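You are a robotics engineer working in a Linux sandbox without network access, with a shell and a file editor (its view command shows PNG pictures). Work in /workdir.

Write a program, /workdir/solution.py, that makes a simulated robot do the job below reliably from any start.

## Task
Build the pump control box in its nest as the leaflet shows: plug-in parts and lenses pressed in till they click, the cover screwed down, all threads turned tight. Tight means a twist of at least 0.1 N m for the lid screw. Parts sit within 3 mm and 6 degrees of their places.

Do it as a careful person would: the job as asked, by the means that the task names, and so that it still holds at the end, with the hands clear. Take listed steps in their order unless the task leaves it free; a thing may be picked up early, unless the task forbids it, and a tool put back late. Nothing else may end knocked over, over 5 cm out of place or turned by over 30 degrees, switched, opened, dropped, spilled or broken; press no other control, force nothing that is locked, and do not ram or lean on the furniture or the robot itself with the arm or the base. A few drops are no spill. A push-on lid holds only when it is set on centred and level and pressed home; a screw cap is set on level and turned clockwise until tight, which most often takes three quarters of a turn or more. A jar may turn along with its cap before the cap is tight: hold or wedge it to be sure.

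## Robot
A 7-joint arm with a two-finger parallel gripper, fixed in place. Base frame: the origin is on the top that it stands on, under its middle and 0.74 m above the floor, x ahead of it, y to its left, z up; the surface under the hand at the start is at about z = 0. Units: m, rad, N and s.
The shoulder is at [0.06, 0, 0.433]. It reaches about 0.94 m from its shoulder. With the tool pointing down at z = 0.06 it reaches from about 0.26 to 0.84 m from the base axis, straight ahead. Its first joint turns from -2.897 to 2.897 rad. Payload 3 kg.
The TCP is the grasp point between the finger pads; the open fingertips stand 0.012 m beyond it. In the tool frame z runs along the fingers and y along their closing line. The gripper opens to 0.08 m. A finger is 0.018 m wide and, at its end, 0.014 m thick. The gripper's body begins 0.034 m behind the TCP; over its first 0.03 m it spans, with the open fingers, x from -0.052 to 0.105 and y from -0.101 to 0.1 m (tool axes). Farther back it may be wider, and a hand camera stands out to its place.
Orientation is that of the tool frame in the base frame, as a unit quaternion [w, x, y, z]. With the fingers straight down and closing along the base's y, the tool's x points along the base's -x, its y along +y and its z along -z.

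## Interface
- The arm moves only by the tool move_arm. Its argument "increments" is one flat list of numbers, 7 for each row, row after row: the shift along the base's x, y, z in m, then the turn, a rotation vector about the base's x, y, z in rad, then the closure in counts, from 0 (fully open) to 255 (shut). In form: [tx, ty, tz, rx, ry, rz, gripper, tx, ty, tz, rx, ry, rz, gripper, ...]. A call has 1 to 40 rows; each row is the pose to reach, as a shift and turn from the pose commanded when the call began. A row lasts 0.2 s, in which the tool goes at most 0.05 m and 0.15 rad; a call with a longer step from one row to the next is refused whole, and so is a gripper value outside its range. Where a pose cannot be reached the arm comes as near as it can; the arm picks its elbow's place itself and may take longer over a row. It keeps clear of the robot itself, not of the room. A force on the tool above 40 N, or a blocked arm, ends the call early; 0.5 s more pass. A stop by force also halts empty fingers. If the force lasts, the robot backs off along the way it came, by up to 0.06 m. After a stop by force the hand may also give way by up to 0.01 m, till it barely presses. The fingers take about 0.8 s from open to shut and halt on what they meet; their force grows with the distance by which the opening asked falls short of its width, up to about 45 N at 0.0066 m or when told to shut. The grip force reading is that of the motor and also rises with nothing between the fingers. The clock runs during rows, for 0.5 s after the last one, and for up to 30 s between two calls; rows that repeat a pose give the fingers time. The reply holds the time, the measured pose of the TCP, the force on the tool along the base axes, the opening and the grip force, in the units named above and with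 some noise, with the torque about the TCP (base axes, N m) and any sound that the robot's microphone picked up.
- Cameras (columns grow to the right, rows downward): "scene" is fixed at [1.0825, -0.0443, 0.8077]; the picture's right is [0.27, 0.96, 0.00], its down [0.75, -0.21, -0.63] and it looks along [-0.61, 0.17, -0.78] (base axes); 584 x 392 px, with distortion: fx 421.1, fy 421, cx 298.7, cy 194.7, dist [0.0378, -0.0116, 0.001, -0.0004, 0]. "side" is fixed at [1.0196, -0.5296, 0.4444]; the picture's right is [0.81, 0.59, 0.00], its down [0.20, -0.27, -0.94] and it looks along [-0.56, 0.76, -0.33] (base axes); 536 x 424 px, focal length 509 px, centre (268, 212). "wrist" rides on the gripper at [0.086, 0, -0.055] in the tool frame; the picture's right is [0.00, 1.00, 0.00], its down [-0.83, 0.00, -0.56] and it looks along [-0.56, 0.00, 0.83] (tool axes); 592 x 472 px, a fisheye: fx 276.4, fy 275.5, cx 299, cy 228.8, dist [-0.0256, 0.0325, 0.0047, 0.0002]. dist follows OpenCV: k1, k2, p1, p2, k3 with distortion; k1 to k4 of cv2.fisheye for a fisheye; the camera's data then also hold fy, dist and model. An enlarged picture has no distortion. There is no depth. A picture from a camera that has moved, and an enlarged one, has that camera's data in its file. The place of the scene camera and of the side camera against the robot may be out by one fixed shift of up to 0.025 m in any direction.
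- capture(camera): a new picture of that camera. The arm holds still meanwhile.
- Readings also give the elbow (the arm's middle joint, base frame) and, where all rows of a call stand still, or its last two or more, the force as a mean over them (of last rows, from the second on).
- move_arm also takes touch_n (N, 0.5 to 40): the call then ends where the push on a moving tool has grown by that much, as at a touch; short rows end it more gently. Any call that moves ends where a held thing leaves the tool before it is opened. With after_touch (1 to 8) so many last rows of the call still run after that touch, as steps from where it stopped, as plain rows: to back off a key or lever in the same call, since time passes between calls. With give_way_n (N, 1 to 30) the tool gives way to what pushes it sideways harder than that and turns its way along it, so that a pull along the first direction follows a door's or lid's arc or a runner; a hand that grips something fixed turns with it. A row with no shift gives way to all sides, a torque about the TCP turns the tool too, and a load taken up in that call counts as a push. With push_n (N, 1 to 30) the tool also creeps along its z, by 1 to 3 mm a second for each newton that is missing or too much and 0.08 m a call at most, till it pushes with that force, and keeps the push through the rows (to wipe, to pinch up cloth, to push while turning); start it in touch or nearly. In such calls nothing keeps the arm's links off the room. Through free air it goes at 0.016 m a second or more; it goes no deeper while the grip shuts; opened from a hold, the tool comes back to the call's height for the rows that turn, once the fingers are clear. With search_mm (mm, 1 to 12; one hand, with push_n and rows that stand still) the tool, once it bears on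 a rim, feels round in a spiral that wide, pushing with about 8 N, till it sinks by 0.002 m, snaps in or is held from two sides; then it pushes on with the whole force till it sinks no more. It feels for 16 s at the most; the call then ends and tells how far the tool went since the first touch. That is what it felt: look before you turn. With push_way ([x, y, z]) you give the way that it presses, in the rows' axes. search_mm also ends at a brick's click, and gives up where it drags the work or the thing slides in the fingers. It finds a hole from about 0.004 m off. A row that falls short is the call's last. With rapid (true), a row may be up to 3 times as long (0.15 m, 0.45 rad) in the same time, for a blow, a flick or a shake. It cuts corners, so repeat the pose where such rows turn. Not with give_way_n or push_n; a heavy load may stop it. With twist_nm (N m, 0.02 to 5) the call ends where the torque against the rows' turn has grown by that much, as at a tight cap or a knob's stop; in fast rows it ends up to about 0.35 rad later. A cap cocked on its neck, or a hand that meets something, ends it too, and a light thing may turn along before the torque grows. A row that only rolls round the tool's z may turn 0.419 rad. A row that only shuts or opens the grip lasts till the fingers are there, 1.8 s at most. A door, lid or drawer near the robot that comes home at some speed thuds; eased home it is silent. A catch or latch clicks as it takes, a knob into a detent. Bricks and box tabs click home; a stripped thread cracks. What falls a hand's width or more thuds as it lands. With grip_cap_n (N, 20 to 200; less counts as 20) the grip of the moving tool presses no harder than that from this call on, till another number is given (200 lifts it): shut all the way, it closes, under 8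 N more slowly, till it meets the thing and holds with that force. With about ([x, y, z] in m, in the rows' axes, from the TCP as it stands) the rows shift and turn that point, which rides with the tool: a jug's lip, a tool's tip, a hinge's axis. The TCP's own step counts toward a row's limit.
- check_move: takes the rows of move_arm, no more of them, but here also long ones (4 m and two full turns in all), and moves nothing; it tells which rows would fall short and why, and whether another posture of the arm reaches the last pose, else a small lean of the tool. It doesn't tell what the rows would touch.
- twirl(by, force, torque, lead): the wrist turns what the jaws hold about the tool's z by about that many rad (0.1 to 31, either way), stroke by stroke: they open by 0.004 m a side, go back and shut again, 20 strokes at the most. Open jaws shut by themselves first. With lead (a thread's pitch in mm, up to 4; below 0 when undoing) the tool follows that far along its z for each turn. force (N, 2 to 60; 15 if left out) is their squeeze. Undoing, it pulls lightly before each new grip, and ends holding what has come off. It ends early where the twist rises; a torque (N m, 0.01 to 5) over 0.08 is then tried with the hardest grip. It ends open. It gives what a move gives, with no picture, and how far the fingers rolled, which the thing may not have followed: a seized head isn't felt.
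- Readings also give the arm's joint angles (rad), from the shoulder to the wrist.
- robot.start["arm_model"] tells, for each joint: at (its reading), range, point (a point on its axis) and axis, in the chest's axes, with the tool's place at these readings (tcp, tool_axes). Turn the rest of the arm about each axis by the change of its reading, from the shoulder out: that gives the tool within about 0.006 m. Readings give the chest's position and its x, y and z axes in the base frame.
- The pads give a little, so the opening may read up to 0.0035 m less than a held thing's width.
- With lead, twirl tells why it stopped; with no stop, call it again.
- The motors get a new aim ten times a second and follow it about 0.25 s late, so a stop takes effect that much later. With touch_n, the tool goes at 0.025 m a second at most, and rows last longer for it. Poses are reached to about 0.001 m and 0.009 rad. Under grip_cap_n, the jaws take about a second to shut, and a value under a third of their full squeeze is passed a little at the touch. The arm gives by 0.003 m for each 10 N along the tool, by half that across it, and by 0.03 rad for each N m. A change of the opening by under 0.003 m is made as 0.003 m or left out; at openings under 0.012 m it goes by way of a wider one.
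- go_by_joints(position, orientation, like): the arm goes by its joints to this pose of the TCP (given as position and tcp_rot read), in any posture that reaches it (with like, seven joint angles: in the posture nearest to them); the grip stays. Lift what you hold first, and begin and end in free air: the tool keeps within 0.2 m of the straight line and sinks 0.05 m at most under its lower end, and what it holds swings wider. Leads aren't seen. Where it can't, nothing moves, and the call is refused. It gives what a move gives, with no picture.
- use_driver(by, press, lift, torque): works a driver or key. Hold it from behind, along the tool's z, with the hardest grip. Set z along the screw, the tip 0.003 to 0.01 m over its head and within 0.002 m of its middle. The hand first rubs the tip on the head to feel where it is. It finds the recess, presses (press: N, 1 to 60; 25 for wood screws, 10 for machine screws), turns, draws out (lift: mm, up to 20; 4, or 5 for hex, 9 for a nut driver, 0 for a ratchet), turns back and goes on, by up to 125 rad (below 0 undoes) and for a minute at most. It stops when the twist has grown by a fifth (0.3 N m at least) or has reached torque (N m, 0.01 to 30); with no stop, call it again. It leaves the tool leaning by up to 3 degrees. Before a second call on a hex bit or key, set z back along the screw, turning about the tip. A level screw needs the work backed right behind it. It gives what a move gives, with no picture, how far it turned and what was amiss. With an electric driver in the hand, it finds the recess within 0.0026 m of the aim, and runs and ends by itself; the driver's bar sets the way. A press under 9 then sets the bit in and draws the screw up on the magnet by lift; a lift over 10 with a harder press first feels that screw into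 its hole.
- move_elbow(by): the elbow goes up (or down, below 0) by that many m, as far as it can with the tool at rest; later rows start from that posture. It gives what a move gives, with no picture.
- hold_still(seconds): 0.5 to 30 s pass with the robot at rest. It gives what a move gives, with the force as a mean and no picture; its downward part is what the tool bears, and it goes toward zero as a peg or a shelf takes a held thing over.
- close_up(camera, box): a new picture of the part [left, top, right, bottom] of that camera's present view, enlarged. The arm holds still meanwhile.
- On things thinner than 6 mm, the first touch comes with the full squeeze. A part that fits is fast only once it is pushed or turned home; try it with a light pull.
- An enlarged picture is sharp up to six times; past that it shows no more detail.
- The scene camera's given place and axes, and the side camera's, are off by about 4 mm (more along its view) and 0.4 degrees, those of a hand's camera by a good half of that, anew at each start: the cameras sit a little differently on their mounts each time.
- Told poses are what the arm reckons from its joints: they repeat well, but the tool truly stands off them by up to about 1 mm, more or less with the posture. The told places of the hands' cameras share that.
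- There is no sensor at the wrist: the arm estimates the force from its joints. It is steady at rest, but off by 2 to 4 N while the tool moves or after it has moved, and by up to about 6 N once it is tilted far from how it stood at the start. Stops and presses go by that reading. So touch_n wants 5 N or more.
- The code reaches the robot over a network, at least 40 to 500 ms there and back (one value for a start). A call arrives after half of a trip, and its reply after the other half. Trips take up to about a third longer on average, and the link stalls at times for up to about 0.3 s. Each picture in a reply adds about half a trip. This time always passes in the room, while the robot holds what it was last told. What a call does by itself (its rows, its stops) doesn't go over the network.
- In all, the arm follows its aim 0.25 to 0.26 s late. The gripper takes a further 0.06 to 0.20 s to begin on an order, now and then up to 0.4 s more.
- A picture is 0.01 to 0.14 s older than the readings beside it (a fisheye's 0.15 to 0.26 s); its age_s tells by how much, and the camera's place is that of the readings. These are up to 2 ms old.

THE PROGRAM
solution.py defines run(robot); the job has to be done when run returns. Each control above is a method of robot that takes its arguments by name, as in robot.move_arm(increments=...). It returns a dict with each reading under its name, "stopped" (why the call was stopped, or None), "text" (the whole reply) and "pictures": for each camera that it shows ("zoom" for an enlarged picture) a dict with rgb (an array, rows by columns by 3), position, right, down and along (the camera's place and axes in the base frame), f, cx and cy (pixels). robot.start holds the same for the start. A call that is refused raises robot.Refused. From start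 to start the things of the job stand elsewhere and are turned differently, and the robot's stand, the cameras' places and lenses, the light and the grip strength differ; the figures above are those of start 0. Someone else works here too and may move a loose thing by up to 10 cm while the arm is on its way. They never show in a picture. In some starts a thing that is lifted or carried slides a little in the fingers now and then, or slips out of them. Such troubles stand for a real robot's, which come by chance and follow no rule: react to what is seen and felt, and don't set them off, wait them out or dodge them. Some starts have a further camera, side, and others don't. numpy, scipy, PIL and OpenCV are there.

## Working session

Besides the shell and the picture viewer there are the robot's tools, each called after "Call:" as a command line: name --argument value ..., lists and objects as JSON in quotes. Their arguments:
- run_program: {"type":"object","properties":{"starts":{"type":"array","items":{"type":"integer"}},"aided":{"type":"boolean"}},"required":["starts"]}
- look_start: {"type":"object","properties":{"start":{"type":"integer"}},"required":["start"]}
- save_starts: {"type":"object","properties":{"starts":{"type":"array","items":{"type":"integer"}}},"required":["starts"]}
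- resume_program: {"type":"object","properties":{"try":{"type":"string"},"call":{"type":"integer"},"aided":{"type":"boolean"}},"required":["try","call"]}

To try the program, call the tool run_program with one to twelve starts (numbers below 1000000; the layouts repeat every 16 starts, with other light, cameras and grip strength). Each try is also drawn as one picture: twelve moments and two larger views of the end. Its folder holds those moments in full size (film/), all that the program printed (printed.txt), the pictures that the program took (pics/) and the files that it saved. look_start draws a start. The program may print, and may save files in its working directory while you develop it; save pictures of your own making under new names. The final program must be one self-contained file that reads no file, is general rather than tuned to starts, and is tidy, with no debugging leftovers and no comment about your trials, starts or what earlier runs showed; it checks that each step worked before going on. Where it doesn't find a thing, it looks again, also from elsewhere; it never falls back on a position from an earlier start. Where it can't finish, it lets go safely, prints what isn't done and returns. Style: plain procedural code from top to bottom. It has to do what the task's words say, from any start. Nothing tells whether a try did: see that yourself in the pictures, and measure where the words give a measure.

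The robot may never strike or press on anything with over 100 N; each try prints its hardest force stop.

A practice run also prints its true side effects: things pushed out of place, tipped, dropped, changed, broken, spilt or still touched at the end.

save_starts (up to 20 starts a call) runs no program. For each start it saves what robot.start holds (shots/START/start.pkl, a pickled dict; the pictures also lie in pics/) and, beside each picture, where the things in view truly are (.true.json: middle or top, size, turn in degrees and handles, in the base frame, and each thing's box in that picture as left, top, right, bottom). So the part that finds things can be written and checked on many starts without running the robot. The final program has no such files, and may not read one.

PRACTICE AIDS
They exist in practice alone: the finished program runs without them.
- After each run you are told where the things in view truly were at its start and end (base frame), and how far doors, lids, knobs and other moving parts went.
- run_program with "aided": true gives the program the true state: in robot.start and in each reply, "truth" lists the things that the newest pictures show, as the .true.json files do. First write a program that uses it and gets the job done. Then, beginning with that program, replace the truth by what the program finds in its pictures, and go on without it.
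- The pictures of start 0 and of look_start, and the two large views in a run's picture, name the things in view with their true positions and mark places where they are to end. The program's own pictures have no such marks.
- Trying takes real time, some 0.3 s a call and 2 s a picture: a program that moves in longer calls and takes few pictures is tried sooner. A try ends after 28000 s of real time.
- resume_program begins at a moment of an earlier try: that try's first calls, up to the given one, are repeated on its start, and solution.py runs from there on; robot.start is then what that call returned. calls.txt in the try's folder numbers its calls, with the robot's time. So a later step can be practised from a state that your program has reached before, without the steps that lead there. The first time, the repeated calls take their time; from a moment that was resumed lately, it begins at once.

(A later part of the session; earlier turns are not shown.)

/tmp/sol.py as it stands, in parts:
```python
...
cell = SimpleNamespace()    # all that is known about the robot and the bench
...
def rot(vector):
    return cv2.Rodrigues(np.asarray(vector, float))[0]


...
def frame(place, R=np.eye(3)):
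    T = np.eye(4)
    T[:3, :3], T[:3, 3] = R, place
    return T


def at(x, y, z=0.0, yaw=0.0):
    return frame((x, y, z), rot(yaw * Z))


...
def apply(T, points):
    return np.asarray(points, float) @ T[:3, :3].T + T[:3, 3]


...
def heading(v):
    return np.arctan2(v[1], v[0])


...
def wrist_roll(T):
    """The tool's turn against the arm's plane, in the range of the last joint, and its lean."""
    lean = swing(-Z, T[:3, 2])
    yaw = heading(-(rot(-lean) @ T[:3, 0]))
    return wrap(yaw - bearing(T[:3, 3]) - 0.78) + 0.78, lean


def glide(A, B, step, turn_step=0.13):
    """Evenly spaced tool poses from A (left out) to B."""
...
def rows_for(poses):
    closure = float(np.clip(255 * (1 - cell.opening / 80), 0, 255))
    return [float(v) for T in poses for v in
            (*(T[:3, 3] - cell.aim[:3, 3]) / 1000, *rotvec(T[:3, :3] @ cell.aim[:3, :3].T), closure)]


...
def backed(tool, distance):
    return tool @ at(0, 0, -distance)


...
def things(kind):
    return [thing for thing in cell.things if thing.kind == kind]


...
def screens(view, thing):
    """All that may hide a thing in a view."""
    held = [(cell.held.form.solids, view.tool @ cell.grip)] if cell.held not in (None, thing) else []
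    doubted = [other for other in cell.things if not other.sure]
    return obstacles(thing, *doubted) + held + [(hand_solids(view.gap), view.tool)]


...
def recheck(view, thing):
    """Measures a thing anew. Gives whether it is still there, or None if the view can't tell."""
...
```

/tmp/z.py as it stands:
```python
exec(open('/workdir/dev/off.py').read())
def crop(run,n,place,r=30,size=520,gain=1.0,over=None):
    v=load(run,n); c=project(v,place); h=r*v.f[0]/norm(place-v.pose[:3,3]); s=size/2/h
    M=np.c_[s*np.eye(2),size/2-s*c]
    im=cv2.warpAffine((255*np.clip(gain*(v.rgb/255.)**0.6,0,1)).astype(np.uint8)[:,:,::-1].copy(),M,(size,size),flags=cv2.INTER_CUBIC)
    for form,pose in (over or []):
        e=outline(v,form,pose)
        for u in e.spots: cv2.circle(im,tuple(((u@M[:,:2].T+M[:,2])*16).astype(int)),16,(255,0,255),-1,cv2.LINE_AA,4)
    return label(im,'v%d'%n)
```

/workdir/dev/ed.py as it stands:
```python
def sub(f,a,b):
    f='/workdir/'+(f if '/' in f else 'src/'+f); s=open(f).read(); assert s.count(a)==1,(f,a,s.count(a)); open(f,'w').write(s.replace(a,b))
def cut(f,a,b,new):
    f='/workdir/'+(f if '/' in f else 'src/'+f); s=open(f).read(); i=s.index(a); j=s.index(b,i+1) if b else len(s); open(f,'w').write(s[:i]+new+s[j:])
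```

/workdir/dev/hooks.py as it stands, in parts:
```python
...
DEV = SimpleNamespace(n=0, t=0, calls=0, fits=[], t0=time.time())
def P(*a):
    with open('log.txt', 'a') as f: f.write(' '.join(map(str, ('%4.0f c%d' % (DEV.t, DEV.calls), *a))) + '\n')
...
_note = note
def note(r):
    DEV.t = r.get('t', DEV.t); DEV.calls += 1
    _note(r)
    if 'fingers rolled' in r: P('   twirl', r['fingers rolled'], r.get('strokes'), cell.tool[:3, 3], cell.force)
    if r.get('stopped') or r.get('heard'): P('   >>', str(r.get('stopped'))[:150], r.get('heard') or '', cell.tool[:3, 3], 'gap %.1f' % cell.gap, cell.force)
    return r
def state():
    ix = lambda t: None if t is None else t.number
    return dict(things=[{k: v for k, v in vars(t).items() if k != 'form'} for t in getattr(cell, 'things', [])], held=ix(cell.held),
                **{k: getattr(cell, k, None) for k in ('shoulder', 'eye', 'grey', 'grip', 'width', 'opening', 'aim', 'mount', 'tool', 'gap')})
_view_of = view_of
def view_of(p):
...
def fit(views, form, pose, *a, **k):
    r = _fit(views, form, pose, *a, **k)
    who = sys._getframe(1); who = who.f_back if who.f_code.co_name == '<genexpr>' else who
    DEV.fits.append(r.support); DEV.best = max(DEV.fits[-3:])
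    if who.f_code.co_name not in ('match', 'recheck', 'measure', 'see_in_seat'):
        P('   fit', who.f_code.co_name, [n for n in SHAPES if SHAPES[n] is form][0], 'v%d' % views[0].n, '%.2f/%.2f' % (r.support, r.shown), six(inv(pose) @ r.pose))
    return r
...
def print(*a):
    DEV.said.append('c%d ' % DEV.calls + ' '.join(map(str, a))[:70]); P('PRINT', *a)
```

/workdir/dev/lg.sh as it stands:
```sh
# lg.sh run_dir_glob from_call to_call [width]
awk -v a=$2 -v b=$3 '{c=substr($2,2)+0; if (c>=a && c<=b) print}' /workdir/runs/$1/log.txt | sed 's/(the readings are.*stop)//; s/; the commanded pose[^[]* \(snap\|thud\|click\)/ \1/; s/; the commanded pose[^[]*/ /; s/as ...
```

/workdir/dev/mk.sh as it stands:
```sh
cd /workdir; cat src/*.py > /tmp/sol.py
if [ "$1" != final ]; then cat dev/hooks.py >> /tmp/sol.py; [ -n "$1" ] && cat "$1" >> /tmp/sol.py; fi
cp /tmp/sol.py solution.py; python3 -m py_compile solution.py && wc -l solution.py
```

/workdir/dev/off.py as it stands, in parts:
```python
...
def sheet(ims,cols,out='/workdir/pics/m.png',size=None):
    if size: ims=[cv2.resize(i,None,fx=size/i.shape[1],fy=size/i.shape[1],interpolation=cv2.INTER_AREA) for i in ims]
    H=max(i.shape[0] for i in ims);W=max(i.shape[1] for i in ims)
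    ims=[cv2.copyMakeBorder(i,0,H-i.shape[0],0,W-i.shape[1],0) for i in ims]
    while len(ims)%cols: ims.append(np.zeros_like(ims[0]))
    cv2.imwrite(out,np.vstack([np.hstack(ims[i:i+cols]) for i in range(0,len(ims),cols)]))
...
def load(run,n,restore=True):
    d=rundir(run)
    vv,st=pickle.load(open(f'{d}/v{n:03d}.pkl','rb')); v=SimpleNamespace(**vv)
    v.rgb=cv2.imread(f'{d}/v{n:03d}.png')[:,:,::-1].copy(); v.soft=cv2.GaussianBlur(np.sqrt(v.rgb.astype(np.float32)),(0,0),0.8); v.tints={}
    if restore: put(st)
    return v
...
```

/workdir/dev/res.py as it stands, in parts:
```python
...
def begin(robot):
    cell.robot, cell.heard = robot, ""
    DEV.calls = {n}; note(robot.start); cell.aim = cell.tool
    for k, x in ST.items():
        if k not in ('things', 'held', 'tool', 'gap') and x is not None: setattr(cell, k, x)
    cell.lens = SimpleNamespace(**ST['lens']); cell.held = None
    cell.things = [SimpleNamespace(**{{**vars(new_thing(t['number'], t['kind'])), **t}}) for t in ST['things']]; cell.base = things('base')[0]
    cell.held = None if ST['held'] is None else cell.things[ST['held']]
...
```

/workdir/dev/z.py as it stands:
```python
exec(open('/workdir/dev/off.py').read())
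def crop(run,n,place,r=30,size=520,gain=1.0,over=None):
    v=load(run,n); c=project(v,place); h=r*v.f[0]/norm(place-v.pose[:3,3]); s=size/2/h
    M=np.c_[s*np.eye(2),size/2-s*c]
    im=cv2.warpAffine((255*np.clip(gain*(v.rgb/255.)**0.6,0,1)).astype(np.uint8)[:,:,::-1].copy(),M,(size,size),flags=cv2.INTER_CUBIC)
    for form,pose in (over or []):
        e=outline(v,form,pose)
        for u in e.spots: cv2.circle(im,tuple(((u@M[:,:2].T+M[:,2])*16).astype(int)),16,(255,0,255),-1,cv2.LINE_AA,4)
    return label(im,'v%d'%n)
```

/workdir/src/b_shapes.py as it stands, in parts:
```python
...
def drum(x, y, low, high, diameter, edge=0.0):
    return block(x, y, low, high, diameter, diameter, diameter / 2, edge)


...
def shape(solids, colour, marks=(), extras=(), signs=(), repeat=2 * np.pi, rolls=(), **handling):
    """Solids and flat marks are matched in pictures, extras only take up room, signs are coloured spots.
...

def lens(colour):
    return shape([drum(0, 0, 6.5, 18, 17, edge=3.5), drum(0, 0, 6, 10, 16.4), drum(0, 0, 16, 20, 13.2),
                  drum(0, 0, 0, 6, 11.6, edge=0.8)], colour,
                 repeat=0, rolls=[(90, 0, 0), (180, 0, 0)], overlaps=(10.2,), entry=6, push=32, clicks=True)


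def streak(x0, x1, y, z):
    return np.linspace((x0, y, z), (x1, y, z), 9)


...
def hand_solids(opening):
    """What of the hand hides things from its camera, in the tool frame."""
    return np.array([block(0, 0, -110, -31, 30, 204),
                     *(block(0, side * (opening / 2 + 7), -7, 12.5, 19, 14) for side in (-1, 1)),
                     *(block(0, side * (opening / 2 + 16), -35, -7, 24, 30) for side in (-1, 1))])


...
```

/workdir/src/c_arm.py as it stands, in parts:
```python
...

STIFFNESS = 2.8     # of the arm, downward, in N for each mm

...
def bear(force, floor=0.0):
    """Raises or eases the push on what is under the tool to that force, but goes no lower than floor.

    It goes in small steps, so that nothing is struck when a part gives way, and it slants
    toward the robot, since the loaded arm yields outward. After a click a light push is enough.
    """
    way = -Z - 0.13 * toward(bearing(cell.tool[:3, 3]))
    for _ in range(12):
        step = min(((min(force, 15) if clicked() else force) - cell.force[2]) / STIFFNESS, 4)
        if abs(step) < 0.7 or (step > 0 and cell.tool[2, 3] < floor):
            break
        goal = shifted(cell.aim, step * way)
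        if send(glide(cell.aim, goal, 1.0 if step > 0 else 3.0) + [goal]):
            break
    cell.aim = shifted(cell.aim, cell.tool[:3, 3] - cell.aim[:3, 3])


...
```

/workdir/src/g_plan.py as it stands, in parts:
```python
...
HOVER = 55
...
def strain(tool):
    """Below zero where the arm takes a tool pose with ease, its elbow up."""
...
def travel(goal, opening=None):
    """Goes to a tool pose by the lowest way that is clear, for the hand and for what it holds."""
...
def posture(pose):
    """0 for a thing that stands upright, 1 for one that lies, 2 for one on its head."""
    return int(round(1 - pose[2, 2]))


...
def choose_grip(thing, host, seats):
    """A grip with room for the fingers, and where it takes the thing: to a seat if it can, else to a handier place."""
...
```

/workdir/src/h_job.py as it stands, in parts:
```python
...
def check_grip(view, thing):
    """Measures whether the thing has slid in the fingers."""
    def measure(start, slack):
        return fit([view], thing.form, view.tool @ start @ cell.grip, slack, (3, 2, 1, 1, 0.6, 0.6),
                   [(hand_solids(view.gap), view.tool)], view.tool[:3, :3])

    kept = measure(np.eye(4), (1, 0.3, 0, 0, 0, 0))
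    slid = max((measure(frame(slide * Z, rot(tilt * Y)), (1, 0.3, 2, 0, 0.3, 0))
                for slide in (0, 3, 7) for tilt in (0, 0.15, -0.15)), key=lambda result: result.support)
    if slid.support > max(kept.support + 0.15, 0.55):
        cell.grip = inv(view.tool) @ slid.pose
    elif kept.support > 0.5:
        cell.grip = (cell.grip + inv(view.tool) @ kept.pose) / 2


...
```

View /workdir/pics/m.png

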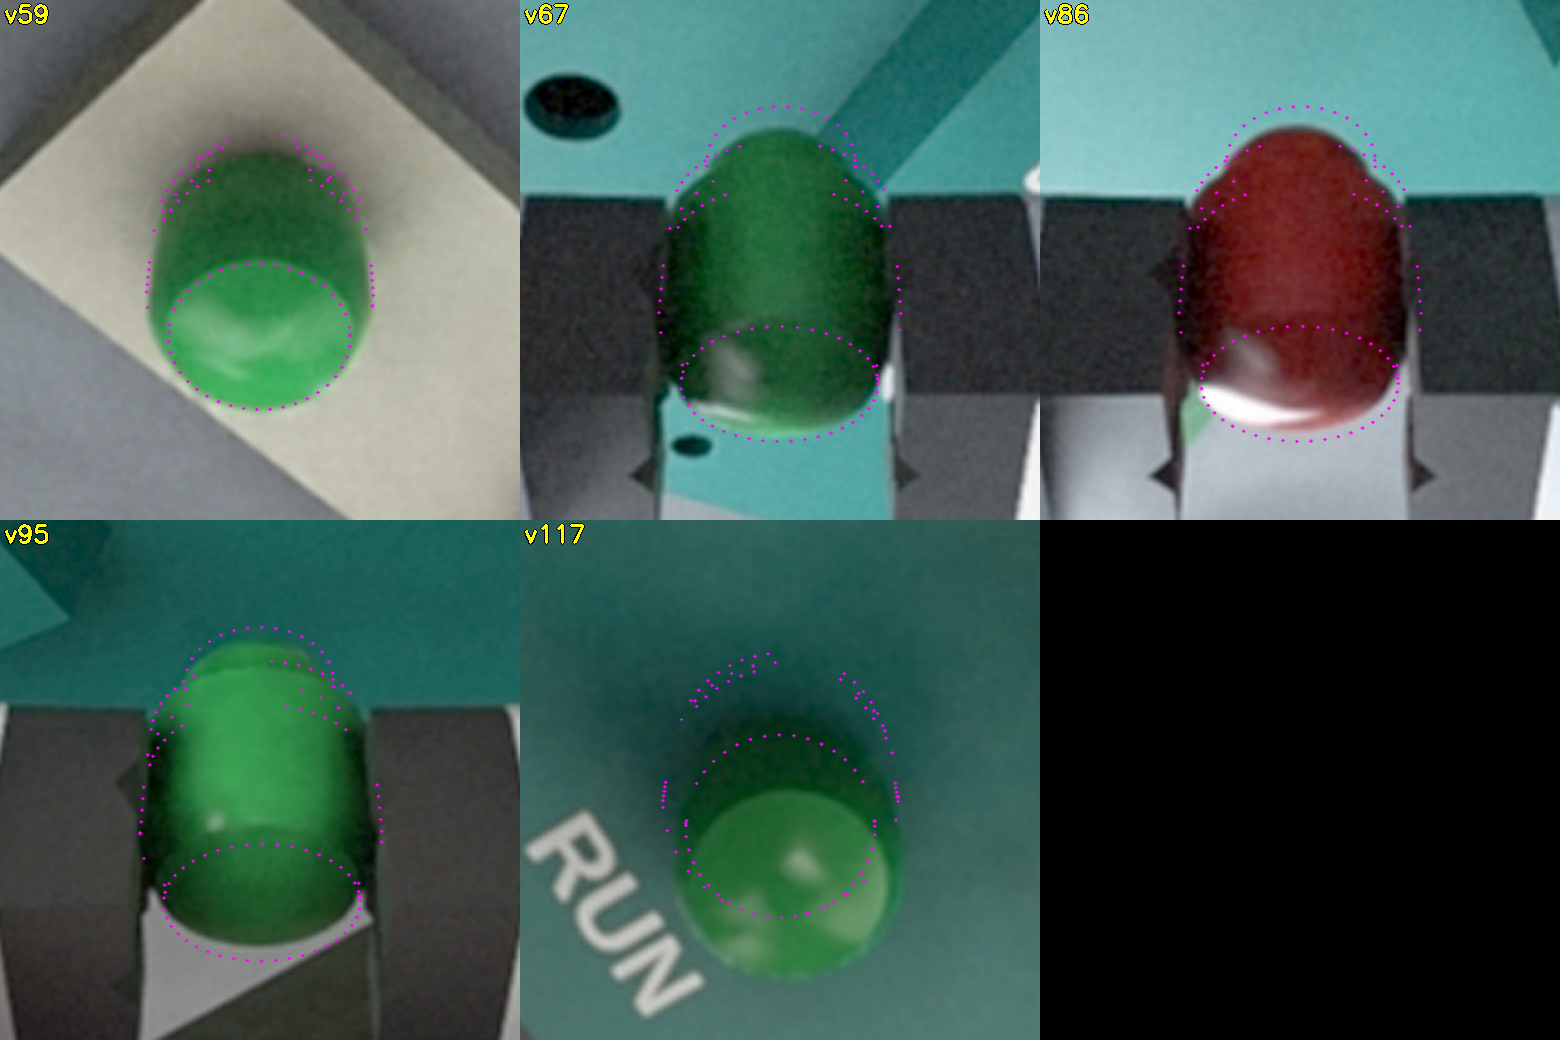

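```bash
cd /workdir; cat > /tmp/a.py <<'E'
exec(open('/workdir/dev/z.py').read())
cases=[]
for rn,n,k in (('32_8',59,'green'),('32_8',78,'red'),('32_14',87,'green'),('32_14',129,'red'),('28_0',657,'green'),('32_8',67,'green'),('32_8',86,'red'),('32_14',95,'green'),('32_14',137,'red'),('28_0',664,'green')):
    try: v=load(rn,n)
    except Exception as e: print(e); continue
    t=things(k+' lens')[0]; held=cell.held is t; T=v.tool@cell.grip if held else t.pose
    if not held: recheck(v,t); T=t.pose
    cases.append(dict(rn=rn,n=n,v=v,T=T,k=k,eye=cell.eye,grey=cell.grey,others=[(hand_solids(v.gap),v.tool)] if held else screens(v,t),held=held))
def build(k,f0,fd,fe,s,sd,b0,b1,be,td):
    return shape([drum(0,0,b0,b1,17,edge=be),drum(0,0,s,s+3,sd),drum(0,0,17,20,td),drum(0,0,f0,s,fd,edge=fe)],k,repeat=0)
p=dict(f0=2,fd=11.4,fe=0.8,s=8,sd=16,b0=8.2,b1=18.5,be=3.5,td=13.6)
def val(p,upd=False):
    o=[]; F={k:build(k,**p) for k in('green','red')}
    for c in cases:
        cell.eye,cell.grey=c['eye'],c['grey']
        r=fit([c['v']],F[c['k']],c['T'],(1,1,0.05,0,0,0),(2,1,.6,.6),c['others']); o.append(r.support); c['R']=r.pose
    return np.mean(o),o
best=val(p)[0]; print(best)
for k in range(3):
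    for n in p:
        h=0.6/2**k
        for it in range(4):
            a,b=val({**p,n:p[n]-h})[0],val({**p,n:p[n]+h})[0]
            if max(a,b)<=best: break
            p[n]+=h if b>a else -h; best=max(a,b)
    print(round(best,3),{n:round(x,2) for n,x in p.items()})
print(np.round(val(p)[1],2)); print([ (inv(c['v'].tool)@c['R'])[:3,3].round(1).tolist() for c in cases if c['held']])
sheet([crop(c['rn'],c['n'],apply(c['R'],(0,0,10)),17,size=400,over=[(build(c['k'],**p),c['R'])]) for c in cases[1:]],4)
E
python3 /tmp/a.py
```

```text
0.6551845345230939
0.784 {'f0': 3.2, 'fd': 10.8, 'fe': 0.2, 's': 8, 'sd': 16, 'b0': 6.4, 'b1': 18.5, 'be': 3.5, 'td': 13.6}
0.786 {'f0': 3.2, 'fd': 10.8, 'fe': 0.2, 's': 8, 'sd': 16, 'b0': 6.4, 'b1': 18.8, 'be': 3.5, 'td': 13.6}
0.787 {'f0': 3.35, 'fd': 10.8, 'fe': 0.2, 's': 8, 'sd': 16, 'b0': 6.4, 'b1': 18.8, 'be': 3.5, 'td': 13.6}
[0.77 0.79 0.79 0.82 0.8  0.74 0.72 0.87 0.74 0.82]
[[0.7, -0.2, 19.5], [1.0, -0.4, 20.0], [1.9, -0.3, 19.6], [1.4, 0.8, 20.1], [0.7, 0.5, 23.3]]
```

View /workdir/pics/m.png

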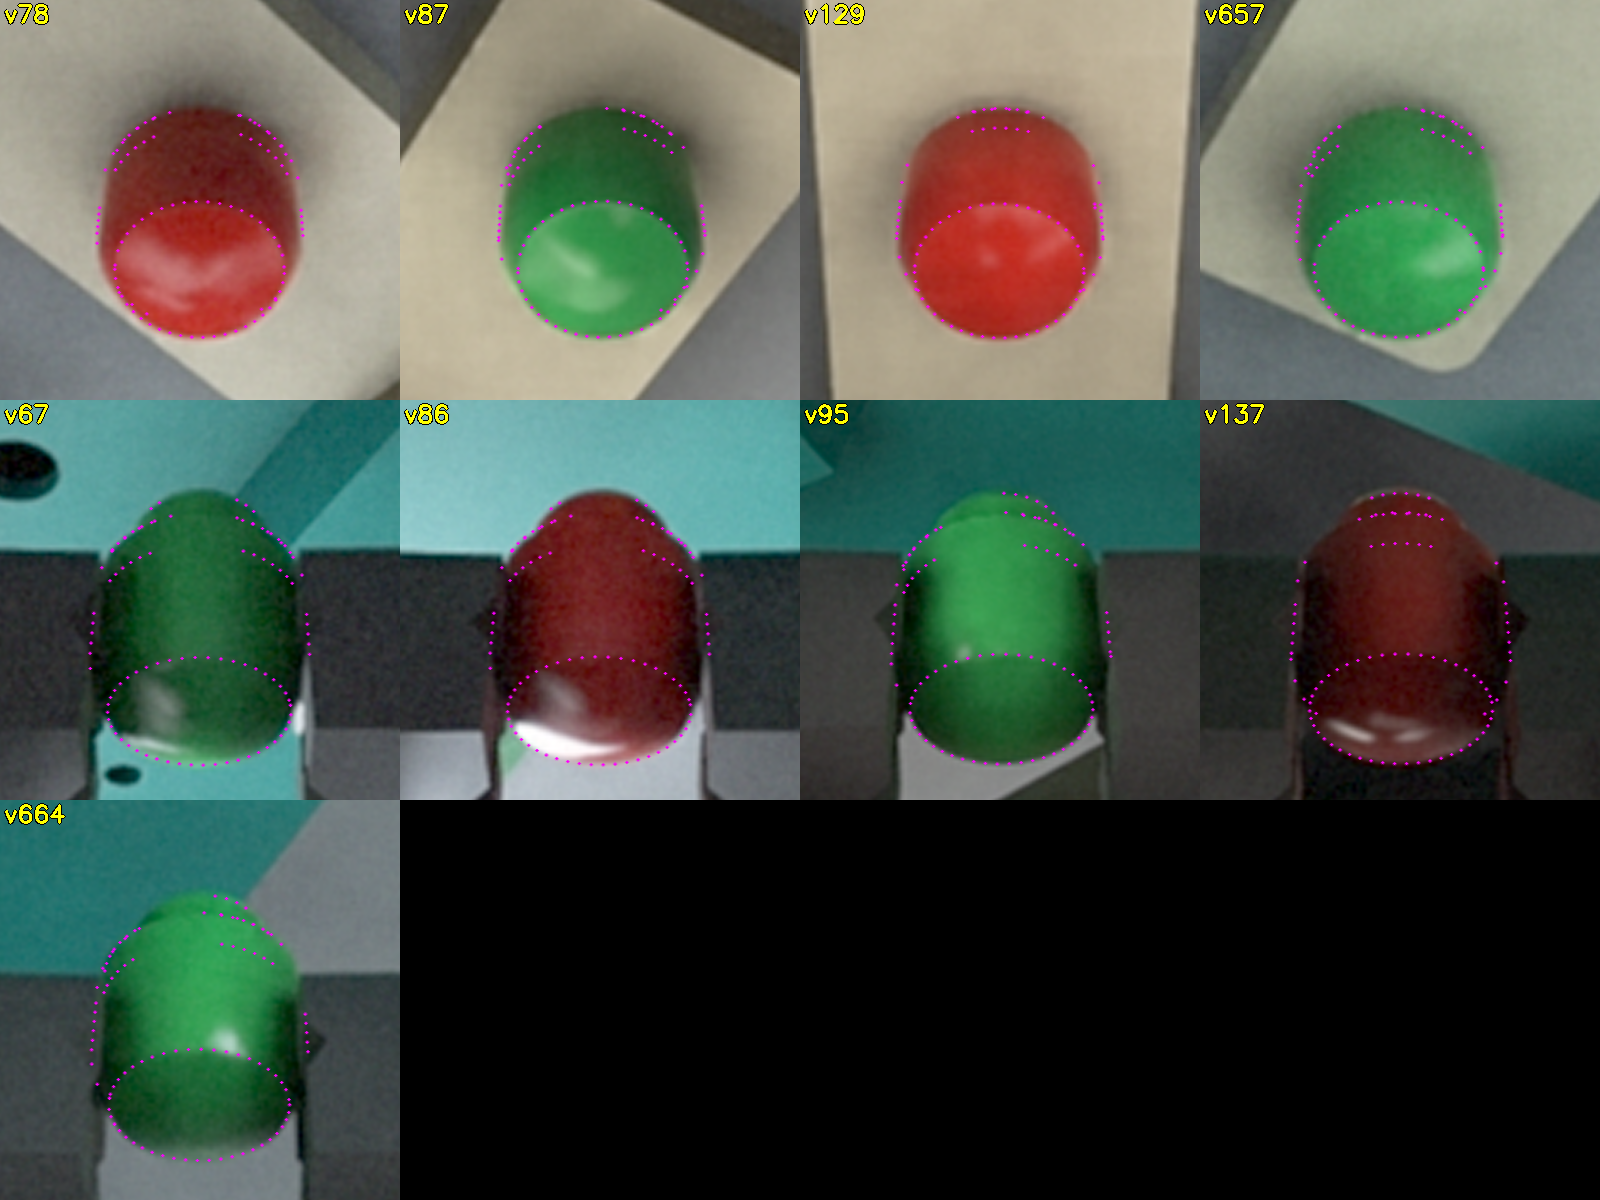

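```bash
cd /workdir; cat > /tmp/e.py <<'E'
exec(open('/workdir/dev/ed.py').read())
cut('b_shapes.py','def lens(','def streak','''def lens(colour):
    return shape([drum(0, 0, 4.6, 17, 17, edge=3.5), drum(0, 0, 6.2, 9, 16), drum(0, 0, 15, 18.2, 13.6),
                  drum(0, 0, 1.5, 6.2, 10.8), drum(0, 0, 0, 20, 1)], colour,
                 repeat=0, rolls=[(90, 0, 0), (180, 0, 0)], overlaps=(9.2,), entry=6, push=32, clicks=True)


''')
sub('c_arm.py','STIFFNESS = 2.8 ','STIFFNESS = 3.2 ')
sub('c_arm.py','if abs(step) < 0.7 or','if abs(step) < 0.6 or')
E
python3 /tmp/e.py; cat > /tmp/a.py <<'E'
exec(open('/workdir/dev/z.py').read())
truth={'32_8':{'green':(654,-230),'red':(686,-261)},'32_14':{'green':(583,-159),'red':(615,-191)},'28_0':{'green':(625,300)}}
for rn,n,k in (('32_8',59,'green'),('32_8',78,'red'),('32_14',87,'green'),('32_14',129,'red'),('28_0',657,'green'),('32_8',67,'green'),('32_8',86,'red'),('32_14',95,'green'),('32_14',137,'red'),('28_0',664,'green')):
    v=load(rn,n); t=things(k+' lens')[0]
    if cell.held is t:
        g=cell.grip; r=fit([v],t.form,v.tool@g,(1,.3,0,0,0,0),(3,2,1,1,.6,.6),[(hand_solids(v.gap),v.tool)],v.tool[:3,:3]); check_grip(v,t); print(n,'%.2f'%r.support,(inv(v.tool)@r.pose)[:3,3],g[:3,3],cell.grip[:3,3])
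    else: print(n,recheck(v,t),t.pose[:2,3]-truth[rn][k], np.degrees(heading(-v.tool[:3,0])).round())
E
python3 /tmp/a.py
```

```text
59 True [-0.05  0.02] -90.0
78 True [-0.06 -0.54] -90.0
87 True [-0.33 -0.03] -15.0
129 True [-0.72 -0.11] 135.0
657 True [ 0.47 -0.03] -150.0
67 0.61 [-1.55 -0.14 19.5 ] [-0.27  0.   19.5 ] [-0.91 -0.07 19.5 ]
86 0.64 [-1.31 -0.35 20.  ] [-0.25  0.   20.  ] [-0.78 -0.18 20.  ]
95 0.67 [-0.66 -0.21 19.6 ] [-0.07 -0.   19.6 ] [-0.36 -0.1  19.6 ]
137 0.56 [-1.04  0.85 20.1 ] [ 0.1  0.  20.1] [-0.47  0.42 20.1 ]
664 0.67 [-1.6   0.45 23.3 ] [-0.04 -0.   23.3 ] [-0.82  0.22 23.3 ]
```

```bash
cd /workdir; cat > /tmp/e.py <<'E'
exec(open('/workdir/dev/ed.py').read())
sub('h_job.py','''    kept = measure(np.eye(4), (1, 0.3, 0, 0, 0, 0))''','''    kept = measure(np.eye(4), (1, 0.3, 0, 0, 0, 0) if thing.form.repeat else (0.1, 0.1, 1, 0, 0, 0))''')
sub('h_job.py','''    """Measures whether the thing has slid in the fingers."""''','''    """Measures whether the thing has slid in the fingers. The grooves of the pads centre what is round."""''')
E
python3 /tmp/e.py; sh dev/mk.sh; cat > dev/sum.sh <<'E'
# sum.sh rundir : one line per step
sh /workdir/dev/lg.sh $1 0 5000 ${2:-90} | grep "====\|row\|PRINT\|thud\|MOVED\|LOST\|END\|crack\|final False" | awk '/====/{printf "%s%s%s ", (p?"\n":""), substr($3,1,4), $1; p=0; next} {printf "\n   %s", $0; p=1}'; echo
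E
```

```text
1552 solution.py
```

Call:
run_program --starts '[17,21,22,29]'

```text
start 17: the program ran to its end; ended at 908 s after 508 calls; force stops 1, the hardest at 40 N; side effects: none; picture: runs/033_start17/film.png
truly, at the start (base frame, m): cable grommet middle [0.322, -0.048, 0.009], turned -58.0 degrees; cable grommet middle [0.276, -0.046, 0.009], turned -36.0 degrees; cable grommet middle [0.291, 0.029, 0.009], turned -1.0 degrees; control board middle [0.383, 0.078, 0.014], turned -39.0 degrees; control box cover middle [0.245, 0.285, 0.029], turned -37.0 degrees; mains plug middle [0.609, -0.278, 0.013], turned -3.0 degrees; motor plug middle [0.448, -0.346, 0.013], turned -39.0 degrees; sensor plug middle [0.597, -0.476, 0.013], turned -50.0 degrees; fuse carrier middle [0.561, -0.493, 0.012], turned -86.0 degrees; fuse carrier middle [0.709, -0.451, 0.012], turned -59.0 degrees; motor relay middle [0.438, -0.283, 0.018], turned -38.0 degrees; program module middle [0.5, -0.336, 0.016], turned -25.0 degrees; plug-in capacitor middle [0.732, -0.244, 0.022], turned -75.0 degrees; green lamp lens middle [0.654, -0.23, 0.014], turned -45.0 degrees; red lamp lens middle [0.686, -0.261, 0.014], turned -45.0 degrees; lid screw middle [0.718, -0.293, 0.016], turned -45.0 degrees
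truly, at the end (base frame, m): cable grommet middle [0.42, -0.15, 0.023], turned -45.0 degrees; cable grommet middle [0.453, -0.183, 0.023], turned -45.0 degrees; cable grommet middle [0.485, -0.215, 0.023], turned 135.0 degrees; control board middle [0.511, -0.125, 0.034], turned -45.0 degrees; control box cover middle [0.505, -0.13, 0.061], turned -45.0 degrees; mains plug middle [0.45, -0.12, 0.035], turned -45.0 degrees; motor plug middle [0.483, -0.153, 0.035], turned -45.0 degrees; sensor plug middle [0.515, -0.185, 0.035], turned -45.0 degrees; fuse carrier middle [0.54, -0.16, 0.035], turned -45.0 degrees; fuse carrier middle [0.476, -0.095, 0.034], turned -45.0 degrees; motor relay middle [0.568, -0.133, 0.04], turned -45.0 degrees; program module middle [0.537, -0.099, 0.038], turned -46.0 degrees; plug-in capacitor middle [0.501, -0.069, 0.044], turned -60.0 degrees; green lamp lens middle [0.654, -0.23, 0.014], turned -45.0 degrees; red lamp lens middle [0.686, -0.261, 0.014], turned -45.0 degrees; lid screw middle [0.445, -0.069, 0.066], turned -44.0 degrees
real 942  p | c508 screw: there is no room to take it | c508 screw: there is no room to take it | c508 screw: there is no room to take it | c508 screw: there is no room to take it | c508 screw: there is no room to take it | c508 screw: there is no room to take it | c508 screw: there is no room to take it | c508 screw: there is no room to take it | c508 screw: there is no room to take it | c508 screw: there is no room to take it | c508 Stopped: the screw cannot be built in. Not built in: screw, screw, gre

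start 21: the program ran to its end; ended at 1223 s after 638 calls; force stops 0; side effects: none; picture: runs/033_start21/film.png
truly, at the start (base frame, m): cable grommet middle [0.355, 0.112, 0.009], turned -39.0 degrees; cable grommet middle [0.215, 0.258, 0.009], turned 2.0 degrees; cable grommet middle [0.238, 0.21, 0.009], turned 13.0 degrees; control board middle [0.227, 0.343, 0.014], turned 2.0 degrees; control box cover middle [-0.011, 0.399, 0.029], turned -5.0 degrees; mains plug middle [0.666, 0.2, 0.013], turned 28.0 degrees; motor plug middle [0.547, 0.114, 0.013], turned -41.0 degrees; sensor plug middle [0.675, 0.252, 0.013], turned 30.0 degrees; fuse carrier middle [0.788, 0.209, 0.012], turned -33.0 degrees; fuse carrier middle [0.87, 0.163, 0.012], turned 25.0 degrees; motor relay middle [0.61, 0.253, 0.018], turned -20.0 degrees; program module middle [0.725, 0.238, 0.016], turned -18.0 degrees; plug-in capacitor middle [0.628, 0.139, 0.022], turned 24.0 degrees; green lamp lens middle [0.625, 0.3, 0.014], turned 0.0 degrees; red lamp lens middle [0.67, 0.3, 0.014], turned 0.0 degrees; lid screw middle [0.715, 0.3, 0.016], turned 0.0 degrees
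truly, at the end (base frame, m): cable grommet middle [0.404, 0.19, 0.023], turned 0.0 degrees; cable grommet middle [0.496, 0.19, 0.023], turned 0.0 degrees; cable grommet middle [0.45, 0.19, 0.023], turned 0.0 degrees; control board middle [0.45, 0.273, 0.034], turned 0.0 degrees; control box cover middle [0.45, 0.265, 0.061], turned 0.0 degrees; mains plug middle [0.404, 0.233, 0.035], turned 1.0 degrees; motor plug middle [0.45, 0.233, 0.035], turned 0.0 degrees; sensor plug middle [0.496, 0.233, 0.035], turned 0.0 degrees; fuse carrier middle [0.496, 0.269, 0.034], turned 0.0 degrees; fuse carrier middle [0.404, 0.269, 0.034], turned -180.0 degrees; motor relay middle [0.496, 0.307, 0.04], turned 0.0 degrees; program module middle [0.45, 0.309, 0.038], turned 0.0 degrees; plug-in capacitor middle [0.404, 0.305, 0.044], turned 53.0 degrees; green lamp lens middle [0.424, 0.217, 0.078], turned 0.0 degrees; red lamp lens middle [0.476, 0.217, 0.078], turned 2.0 degrees; lid screw middle [0.364, 0.265, 0.066], turned 5.0 degrees
real 1476 c133 board: stopped in row 6: the held thing left the tool; the commanded p | c638 The box is built.

start 22: the program ran to its end; ended at 270 s after 138 calls; force stops 0; side effects: none; picture: runs/033_start22/film.png
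truly, at the start (base frame, m): cable grommet middle [0.336, 0.089, 0.009], turned 22.0 degrees; cable grommet middle [0.247, 0.167, 0.009], turned -6.0 degrees; cable grommet middle [0.17, 0.181, 0.009], turned 17.0 degrees; control board middle [0.209, 0.278, 0.014], turned 8.0 degrees; control box cover middle [-0.031, 0.375, 0.029], turned 18.0 degrees; mains plug middle [0.529, 0.07, 0.013], turned 38.0 degrees; motor plug middle [0.674, 0.083, 0.013], turned 29.0 degrees; sensor plug middle [0.75, 0.098, 0.013], turned 24.0 degrees; fuse carrier middle [0.832, 0.102, 0.012], turned -35.0 degrees; fuse carrier middle [0.827, 0.149, 0.012], turned -15.0 degrees; motor relay middle [0.622, 0.225, 0.018], turned 3.0 degrees; program module middle [0.699, 0.359, 0.016], turned 34.0 degrees; plug-in capacitor middle [0.629, 0.127, 0.022], turned 0.0 degrees; green lamp lens middle [0.625, 0.3, 0.014], turned -3.0 degrees; red lamp lens middle [0.67, 0.3, 0.014], turned 0.0 degrees; lid screw middle [0.715, 0.3, 0.016], turned 0.0 degrees
truly, at the end (base frame, m): cable grommet middle [0.404, 0.19, 0.023], turned 0.0 degrees; cable grommet middle [0.4, 0.115, 0.006], turned -71.0 degrees; cable grommet middle [0.17, 0.181, 0.009], turned 17.0 degrees; control board middle [0.209, 0.278, 0.014], turned 8.0 degrees; control box cover middle [-0.031, 0.375, 0.029], turned 18.0 degrees; mains plug middle [0.529, 0.07, 0.013], turned 38.0 degrees; motor plug middle [0.674, 0.083, 0.013], turned 29.0 degrees; sensor plug middle [0.75, 0.098, 0.013], turned 24.0 degrees; fuse carrier middle [0.832, 0.102, 0.012], turned -35.0 degrees; fuse carrier middle [0.827, 0.149, 0.012], turned -15.0 degrees; motor relay middle [0.622, 0.225, 0.018], turned 3.0 degrees; program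 module middle [0.699, 0.359, 0.016], turned 34.0 degrees; plug-in capacitor middle [0.629, 0.127, 0.022], turned 0.0 degrees; green lamp lens middle [0.625, 0.3, 0.014], turned -3.0 degrees; red lamp lens middle [0.67, 0.3, 0.014], turned 0.0 degrees; lid screw middle [0.715, 0.3, 0.016], turned 0.0 degrees
real 200 ommet: the arm does not reach its pose | c116 grommet: the arm does not reach its pose | c119 grommet: the arm does not reach its pose | c122 grommet: the arm does not reach its pose | c125 grommet: the arm does not reach its pose | c128 grommet: the arm does not reach its pose | c131 grommet: the arm does not reach its pose | c134 grommet: the arm does not reach its pose | c137 grommet: the arm does not reach its pose | c137 Stopped: the grommet cannot be built in. Not built in: grommet, gromme

start 29: the program ran to its end; ended at 1143 s after 636 calls; force stops 0; side effects: none; picture: runs/033_start29/film.png
truly, at the start (base frame, m): cable grommet middle [0.291, 0.109, 0.009], turned 29.0 degrees; cable grommet middle [0.336, 0.127, 0.009], turned -12.0 degrees; cable grommet middle [0.204, 0.1, 0.009], turned 41.0 degrees; control board middle [0.203, 0.305, 0.014], turned -2.0 degrees; control box cover middle [-0.039, 0.303, 0.029], turned 26.0 degrees; mains plug middle [0.537, 0.075, 0.013], turned -1.0 degrees; motor plug middle [0.596, 0.091, 0.013], turned -14.0 degrees; sensor plug middle [0.671, 0.263, 0.013], turned 32.0 degrees; fuse carrier middle [0.701, 0.052, 0.012], turned 26.0 degrees; fuse carrier middle [0.878, 0.187, 0.012], turned 8.0 degrees; motor relay middle [0.606, 0.355, 0.018], turned 13.0 degrees; program module middle [0.73, 0.352, 0.016], turned 17.0 degrees; plug-in capacitor middle [0.776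, 0.148, 0.022], turned 0.0 degrees; green lamp lens middle [0.625, 0.3, 0.014], turned 0.0 degrees; red lamp lens middle [0.67, 0.3, 0.014], turned 0.0 degrees; lid screw middle [0.715, 0.3, 0.016], turned 0.0 degrees
truly, at the end (base frame, m): cable grommet middle [0.449, 0.191, 0.023], turned 0.0 degrees; cable grommet middle [0.403, 0.191, 0.023], turned 0.0 degrees; cable grommet middle [0.496, 0.191, 0.023], turned 0.0 degrees; control board middle [0.449, 0.273, 0.034], turned 0.0 degrees; control box cover middle [0.449, 0.265, 0.061], turned 0.0 degrees; mains plug middle [0.403, 0.234, 0.035], turned 0.0 degrees; motor plug middle [0.449, 0.233, 0.035], turned 0.0 degrees; sensor plug middle [0.495, 0.233, 0.035], turned -1.0 degrees; fuse carrier middle [0.495, 0.269, 0.034], turned -1.0 degrees; fuse carrier middle [0.404, 0.27, 0.034], turned 180.0 degrees; program module middle [0.449, 0.309, 0.038], turned -1.0 degrees; plug-in capacitor middle [0.403, 0.306, 0.044], turned 28.0 degrees; green lamp lens middle [0.423, 0.217, 0.078], turned 0.0 degrees; red lamp lens middle [0.475, 0.217, 0.078], turned 0.0 degrees; lid screw middle [0.364, 0.265, 0.066], turned 9.0 degrees; lid screw middle [0.536, 0.265, 0.066], turned -13.0 degrees
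real 1308 c636 The box is built.
```

```bash
cd /workdir; sh dev/lg.sh 033_start17 420 508 130 | uniq | cut -c1-130 | head -50; echo; sh dev/lg.sh 033_start22 72 114 130
```

```text
c420 see_in_seat v419 0.73 [-0.1 -0.4 -1.3 0. -0. -0. ] 
c464 twirl 0.942 2 [444.5 -69.5 87.5] [-1.1 -2.3 1.2]
c464 >> the twist at the wrist rose to the torque asked for [444.5 -69.5 87.5] gap 16.1 [-1.1 -2.3 1.2]
c474 press 6 [444.7 -69. 90.6] F [ 0.6 -0.1 8.6] 
c476 tips 0.2 
c494 >> row 5: LIMIT at 40 N [445.1 -68.6 86.8] gap 19.2 [ 0.7 -0.7 0.2]
c494 PRINT screw: row 5: LIMIT at 40 N 
c495 grip screw at [444.7 -69.1 57.1 -30.4] yaw -37 pitch 0 w 11 d 4 open 19 
c499 grip screw at [442.6 -67.3 57.1 -30.4] yaw -37 pitch 0 w 11 d 4 open 19 
c503 >> row 2: the held thing left the tool [442.8 -66.5 108.9] gap 0.0 [-1.4 -0.8 1.4]
c503 PRINT screw: row 2: the held thing left the tool 
c508 scan v507 screw[383 -88 0 -1] (1.8s)
c508 grip none 
c508 PRINT screw: there is no room to take it
c508 grip none 
c508 PRINT screw: there is no room to take it
c508 grip none 
c508 PRINT screw: there is no room to take it
c508 grip none 
c508 PRINT screw: there is no room to take it
c508 grip none 
c508 PRINT screw: there is no room to take it
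c508 grip none 
c508 PRINT screw: there is no room to take it
c508 grip none 
c508 PRINT screw: there is no room to take it
c508 grip none 
c508 PRINT screw: there is no room to take it
c508 grip none 
c508 PRINT screw: there is no room to take it
c508 grip none 
c508 PRINT screw: there is no room to take it
c508 PRINT Stopped: the screw cannot be built in. Not built in: screw, screw, green lens, red lens.

c72 press 6 [404.9 190.1 32.4] F [-0.8 -1.5 5.6] 
c74 bear 14 2 [405. 190. 32.4] F [-0.5 -0.6 13.4]
c76 feel_in proud 0.1 
c80 see_in_seat v79 0.79 [ 0.3 -0.2 0.2 0.1 -0. -0.3] 
c80 ==== grommet real 111
c80 grip grommet at [247.7 165.8 0. 173.8] yaw 174 pitch -10 w 11 d 12 open 23 
c84 grip grommet at [247.1 165.8 0. 173.8] yaw 174 pitch -10 w 11 d 12 open 23 
c88 take gap 10.6 
c89 >> row 3: the held thing left the tool [324.2 172.7 76.9] gap 0.0 [-1.5 0.1 0.7]
c89 PRINT grommet: row 3: the held thing left the tool 
c94 scan v93 grommet[300 155 6 -8] P1 (5.2s)
c94 grip grommet at [300.1 155.3 5.5 -7.6] yaw 82 pitch 0 w 26 d 11 open 38 final False short 0 
c98 grip grommet at [299.6 155.5 5.5 -7.9] yaw 82 pitch 0 w 26 d 11 open 38 final False short 0 
c102 take gap 25.4 
c105 >> row 7: TOUCH [400.5 115.3 13.3] gap 25.4 [-0.1 -1. 2. ]
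c108 grip grommet at [392.3 112.1 5.5 108.6] yaw -161 pitch -28 w 26 d 11 open 34 final False short 0 (2.5s)
c110 PRINT grommet: the arm does not reach its pose
c111 grip grommet at [392.3 112.1 5.5 108.6] yaw -161 pitch -28 w 26 d 11 open 34 final False short 0 (2.6s)
c113 PRINT grommet: the arm does not reach its pose
c114 grip grommet at [392.3 112.1 5.5 108.6] yaw -161 pitch -28 w 26 d 11 open 34 final False short 0 (2.6s)
```

```bash
cd /workdir; python3 - <<'E'
s=open('dev/hooks.py').read()
s=s.replace("""    _note(r)
""","""    _note(r)
    with open('trace.txt', 'a') as f:
        who = [x.name for x in traceback.extract_stack()[-6:-1] if x.name not in ('g', 'send', '<module>')][-2:]
        lean = wrist_roll(cell.tool) if hasattr(cell, 'shoulder') else (0, np.zeros(3))
        f.write('c%d %.1f %s %s roll %.2f lean %s gap %.1f F %s q %s %s\\n' % (DEV.calls, DEV.t, '/'.join(who), cell.tool[:3, 3], lean[0], np.degrees(lean[1][:2]), cell.gap, cell.force,
                np.round(r.get('joint angles', []), 2).tolist(), ' '.join(l for l in str(r.get('text')).split('\\n') if 'short' in l or 'reach' in l)[:300]))
""",1)
open('dev/hooks.py','w').write(s)
E
cat > /tmp/e1.py <<'E'
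def run(robot):
    begin(robot); t = [t for t in things('grommet') if posture(t.pose) == 1][0]
    g, w = choose_grip(t, cell.base, [at(0, -74.5, 14)])
    above = backed(g.tool, HOVER)
    P(cell.tool, above, strain(above), strain(g.tool), wrist_roll(above))
    r = robot.check_move(increments=rows_for(glide(cell.aim, above, 60, 0.3))); P(r['text'])
    try: travel(above, g.opening)
    except Setback as e: P(e)
    P(cell.tool)
    r = robot.check_move(increments=rows_for([above])); P(r['text'], list(r))
    P([(j['at'], j['range']) for j in ARM['joints']] if ARM else '')
ARM = None
E
ls runs/033_start22/*.pkl | tail -5; python3 dev/res.py 33_22 107 /tmp/e1.py; python3 - <<'E'
import pickle
s=pickle.load(open('/workdir/shots/0/start.pkl','rb')); print(list(s)); print(s['arm_model'])
E
```

```text
runs/033_start22/v067.pkl
runs/033_start22/v079.pkl
runs/033_start22/v083.pkl
runs/033_start22/v093.pkl
runs/033_start22/v097.pkl
1586 solution.py
033_start22
['stopped', 'text', 't', 'position', 'tcp_rot', 'contact_force', 'ft_torque', 'finger_gap', 'grasp_force', 'joint angles', 'elbow', 'chest position', 'chest axes', 'pictures', 'arm_model']
{'at': [0.48311, 0.15551, 0.00803, 2.37557, -0.00209, 0.61052, 0.49236], 'range': [[-2.86234, 2.86234], [-1.72788, 1.72788], [-2.86234, 2.86234], [0.10472, 3.03687], [-2.86234, 2.86234], [-0.57596, 3.12414], [-3.64774, 2.07694]], 'point': [[0.06, 0.0, 0.0], [0.06, 0.0, 0.0], [0.1033, 0.0227, 0.3122], [0.1752, 0.0612, 0.2995], [0.4288, 0.1971, 0.0322], [0.4288, 0.1971, 0.0322], [0.5064, 0.2388, -0.0748]], 'axis': [[0.0, 0.0, 1.0], [-0.4645, 0.8856, 0.0], [0.1371, 0.0719, 0.9879], [-0.4715, 0.8819, 0.0012], [0.5052, 0.2712, -0.8193], [-0.473, 0.8811, 0.0], [0.0001, 0.0001, -1.0]], 'slides': [False, False, False, False, False, False, False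], 'tcp': [0.5064, 0.2388, -0.1748], 'tool_axes': [[-1.0, -0.0003, -0.0001], [-0.0003, 1.0, 0.0001], [0.0001, 0.0001, -1.0]]}
```

```bash
cd /workdir; python3 - <<'E'
s=open('/tmp/e1.py').read()
s=s.replace("    g, w = choose_grip","    t.pose = at(392.3, 112.1, 5.5, np.radians(108.6)) @ frame(0, rot(np.pi / 2 * X)); cell.opening = 40\n    g, w = choose_grip").replace("    P([(j['at']","    #")
open('/tmp/e1.py','w').write(s)
E
python3 dev/res.py 33_22 107 /tmp/e1.py
```

```text
1587 solution.py
033_start22
```

Call:
resume_program --try "033_start22" --call 107

```text
start 22: the program ran to its end; ended at 215 s after 4 calls; force stops 0; side effects: none; picture: runs/034_start22/film.png
truly, at the start (base frame, m): cable grommet middle [0.336, 0.089, 0.009], turned 22.0 degrees; cable grommet middle [0.247, 0.167, 0.009], turned -6.0 degrees; cable grommet middle [0.17, 0.181, 0.009], turned 17.0 degrees; control board middle [0.209, 0.278, 0.014], turned 8.0 degrees; control box cover middle [-0.031, 0.375, 0.029], turned 18.0 degrees; mains plug middle [0.529, 0.07, 0.013], turned 38.0 degrees; motor plug middle [0.674, 0.083, 0.013], turned 29.0 degrees; sensor plug middle [0.75, 0.098, 0.013], turned 24.0 degrees; fuse carrier middle [0.832, 0.102, 0.012], turned -35.0 degrees; fuse carrier middle [0.827, 0.149, 0.012], turned -15.0 degrees; motor relay middle [0.622, 0.225, 0.018], turned 3.0 degrees; program module middle [0.699, 0.359, 0.016], turned 34.0 degrees; plug-in capacitor middle [0.629, 0.127, 0.022], turned 0.0 degrees; green lamp lens middle [0.625, 0.3, 0.014], turned -3.0 degrees; red lamp lens middle [0.67, 0.3, 0.014], turned 0.0 degrees; lid screw middle [0.715, 0.3, 0.016], turned 0.0 degrees
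truly, at the end (base frame, m): cable grommet middle [0.404, 0.19, 0.023], turned 0.0 degrees; cable grommet middle [0.4, 0.115, 0.006], turned -71.0 degrees; cable grommet middle [0.17, 0.181, 0.009], turned 17.0 degrees; control board middle [0.209, 0.278, 0.014], turned 8.0 degrees; control box cover middle [-0.031, 0.375, 0.029], turned 18.0 degrees; mains plug middle [0.529, 0.07, 0.013], turned 38.0 degrees; motor plug middle [0.674, 0.083, 0.013], turned 29.0 degrees; sensor plug middle [0.75, 0.098, 0.013], turned 24.0 degrees; fuse carrier middle [0.832, 0.102, 0.012], turned -35.0 degrees; fuse carrier middle [0.827, 0.149, 0.012], turned -15.0 degrees; motor relay middle [0.622, 0.225, 0.018], turned 3.0 degrees; program module middle [0.699, 0.359, 0.016], turned 34.0 degrees; plug-in capacitor middle [0.629, 0.127, 0.022], turned 0.0 degrees; green lamp lens middle [0.625, 0.3, 0.014], turned -3.0 degrees; red lamp lens middle [0.67, 0.3, 0.014], turned 0.0 degrees; lid screw middle [0.715, 0.3, 0.016], turned 0.0 degrees
```

```bash
cd /workdir; cat runs/034_start22/log.txt runs/034_start22/trace.txt | cut -c1-400
```

```text
 210 c108 choose_grip grommet at [392.3 112.1   5.5 108.6] yaw -161 pitch -28 w 26 d 11 open 34 askew False final False short 0 (2.9s)
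 210 c108 [[  0.9   0.3   0.  400.7]
 [  0.3  -0.9  -0.  114.9]
 [ -0.    0.   -1.   69.2]
 [  0.    0.    0.    1. ]] [[  0.8   0.3  -0.4 429.5]
 [  0.3  -0.9  -0.1 124.6]
 [ -0.5   0.   -0.9  64.9]
 [  0.    0.    0.    1. ]] -0.2589785325522995 -0.25901903030713536 (np.float64(3.1410214674477004), array([-0.2,  0.5,  0. ]))
 210 c108 would fall short: row 1, 2 (row 1: joint 5, 6 at its end (1 is at the shoulder); short by 0.003 m and 0.035 rad; another posture of the arm reaches the last pose)
 215 c110 the arm does not reach its pose
 215 c110 [[  0.9   0.3  -0.2 412.6]
 [  0.3  -0.9  -0.1 118.5]
 [ -0.2   0.   -1.   66.5]
 [  0.    0.    0.    1. ]]
 215 c110 would fall short: row 1 (row 1: joint 5, 6 at its end (1 is at the shoulder); short by 0.011 m and 0.017 rad; another posture of the arm reaches the last pose) ['stopped', 'text', 'would fall short', 'pictures']
c108 209.5 run/begin [400.7 114.9  69.2] roll 0.00 lean [0. 0.] gap 37.3 F [-0.4 -0.1 -2.5] q [0.48, 0.69, -0.28, 2.24, -2.47, -0.29, -0.72] 
c109 213.8 travel/move [412.5 118.7  66.5] roll 3.14 lean [-3.8 11.1] gap 34.3 F [-0.6 -1.  -0.8] q [0.48, 0.85, -0.21, 1.96, -2.85, -0.57, -0.27] out of reach, approached as far as the arm can: row 2 (row 2: joint 5, 6 at its end (1 is at the shoulder); short by 0.003 m and 0.035 rad)
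c110 214.8 travel/move [412.6 118.5  66.5] roll 3.14 lean [-3.8 11.1] gap 34.3 F [-0.3 -0.7 -0.6] q [0.48, 0.85, -0.21, 1.96, -2.85, -0.57, -0.27] out of reach, approached as far as the arm can: row 1 (row 1: joint 5, 6 at its end (1 is at the shoulder); short by 0.006 m and 0.087 rad)
```

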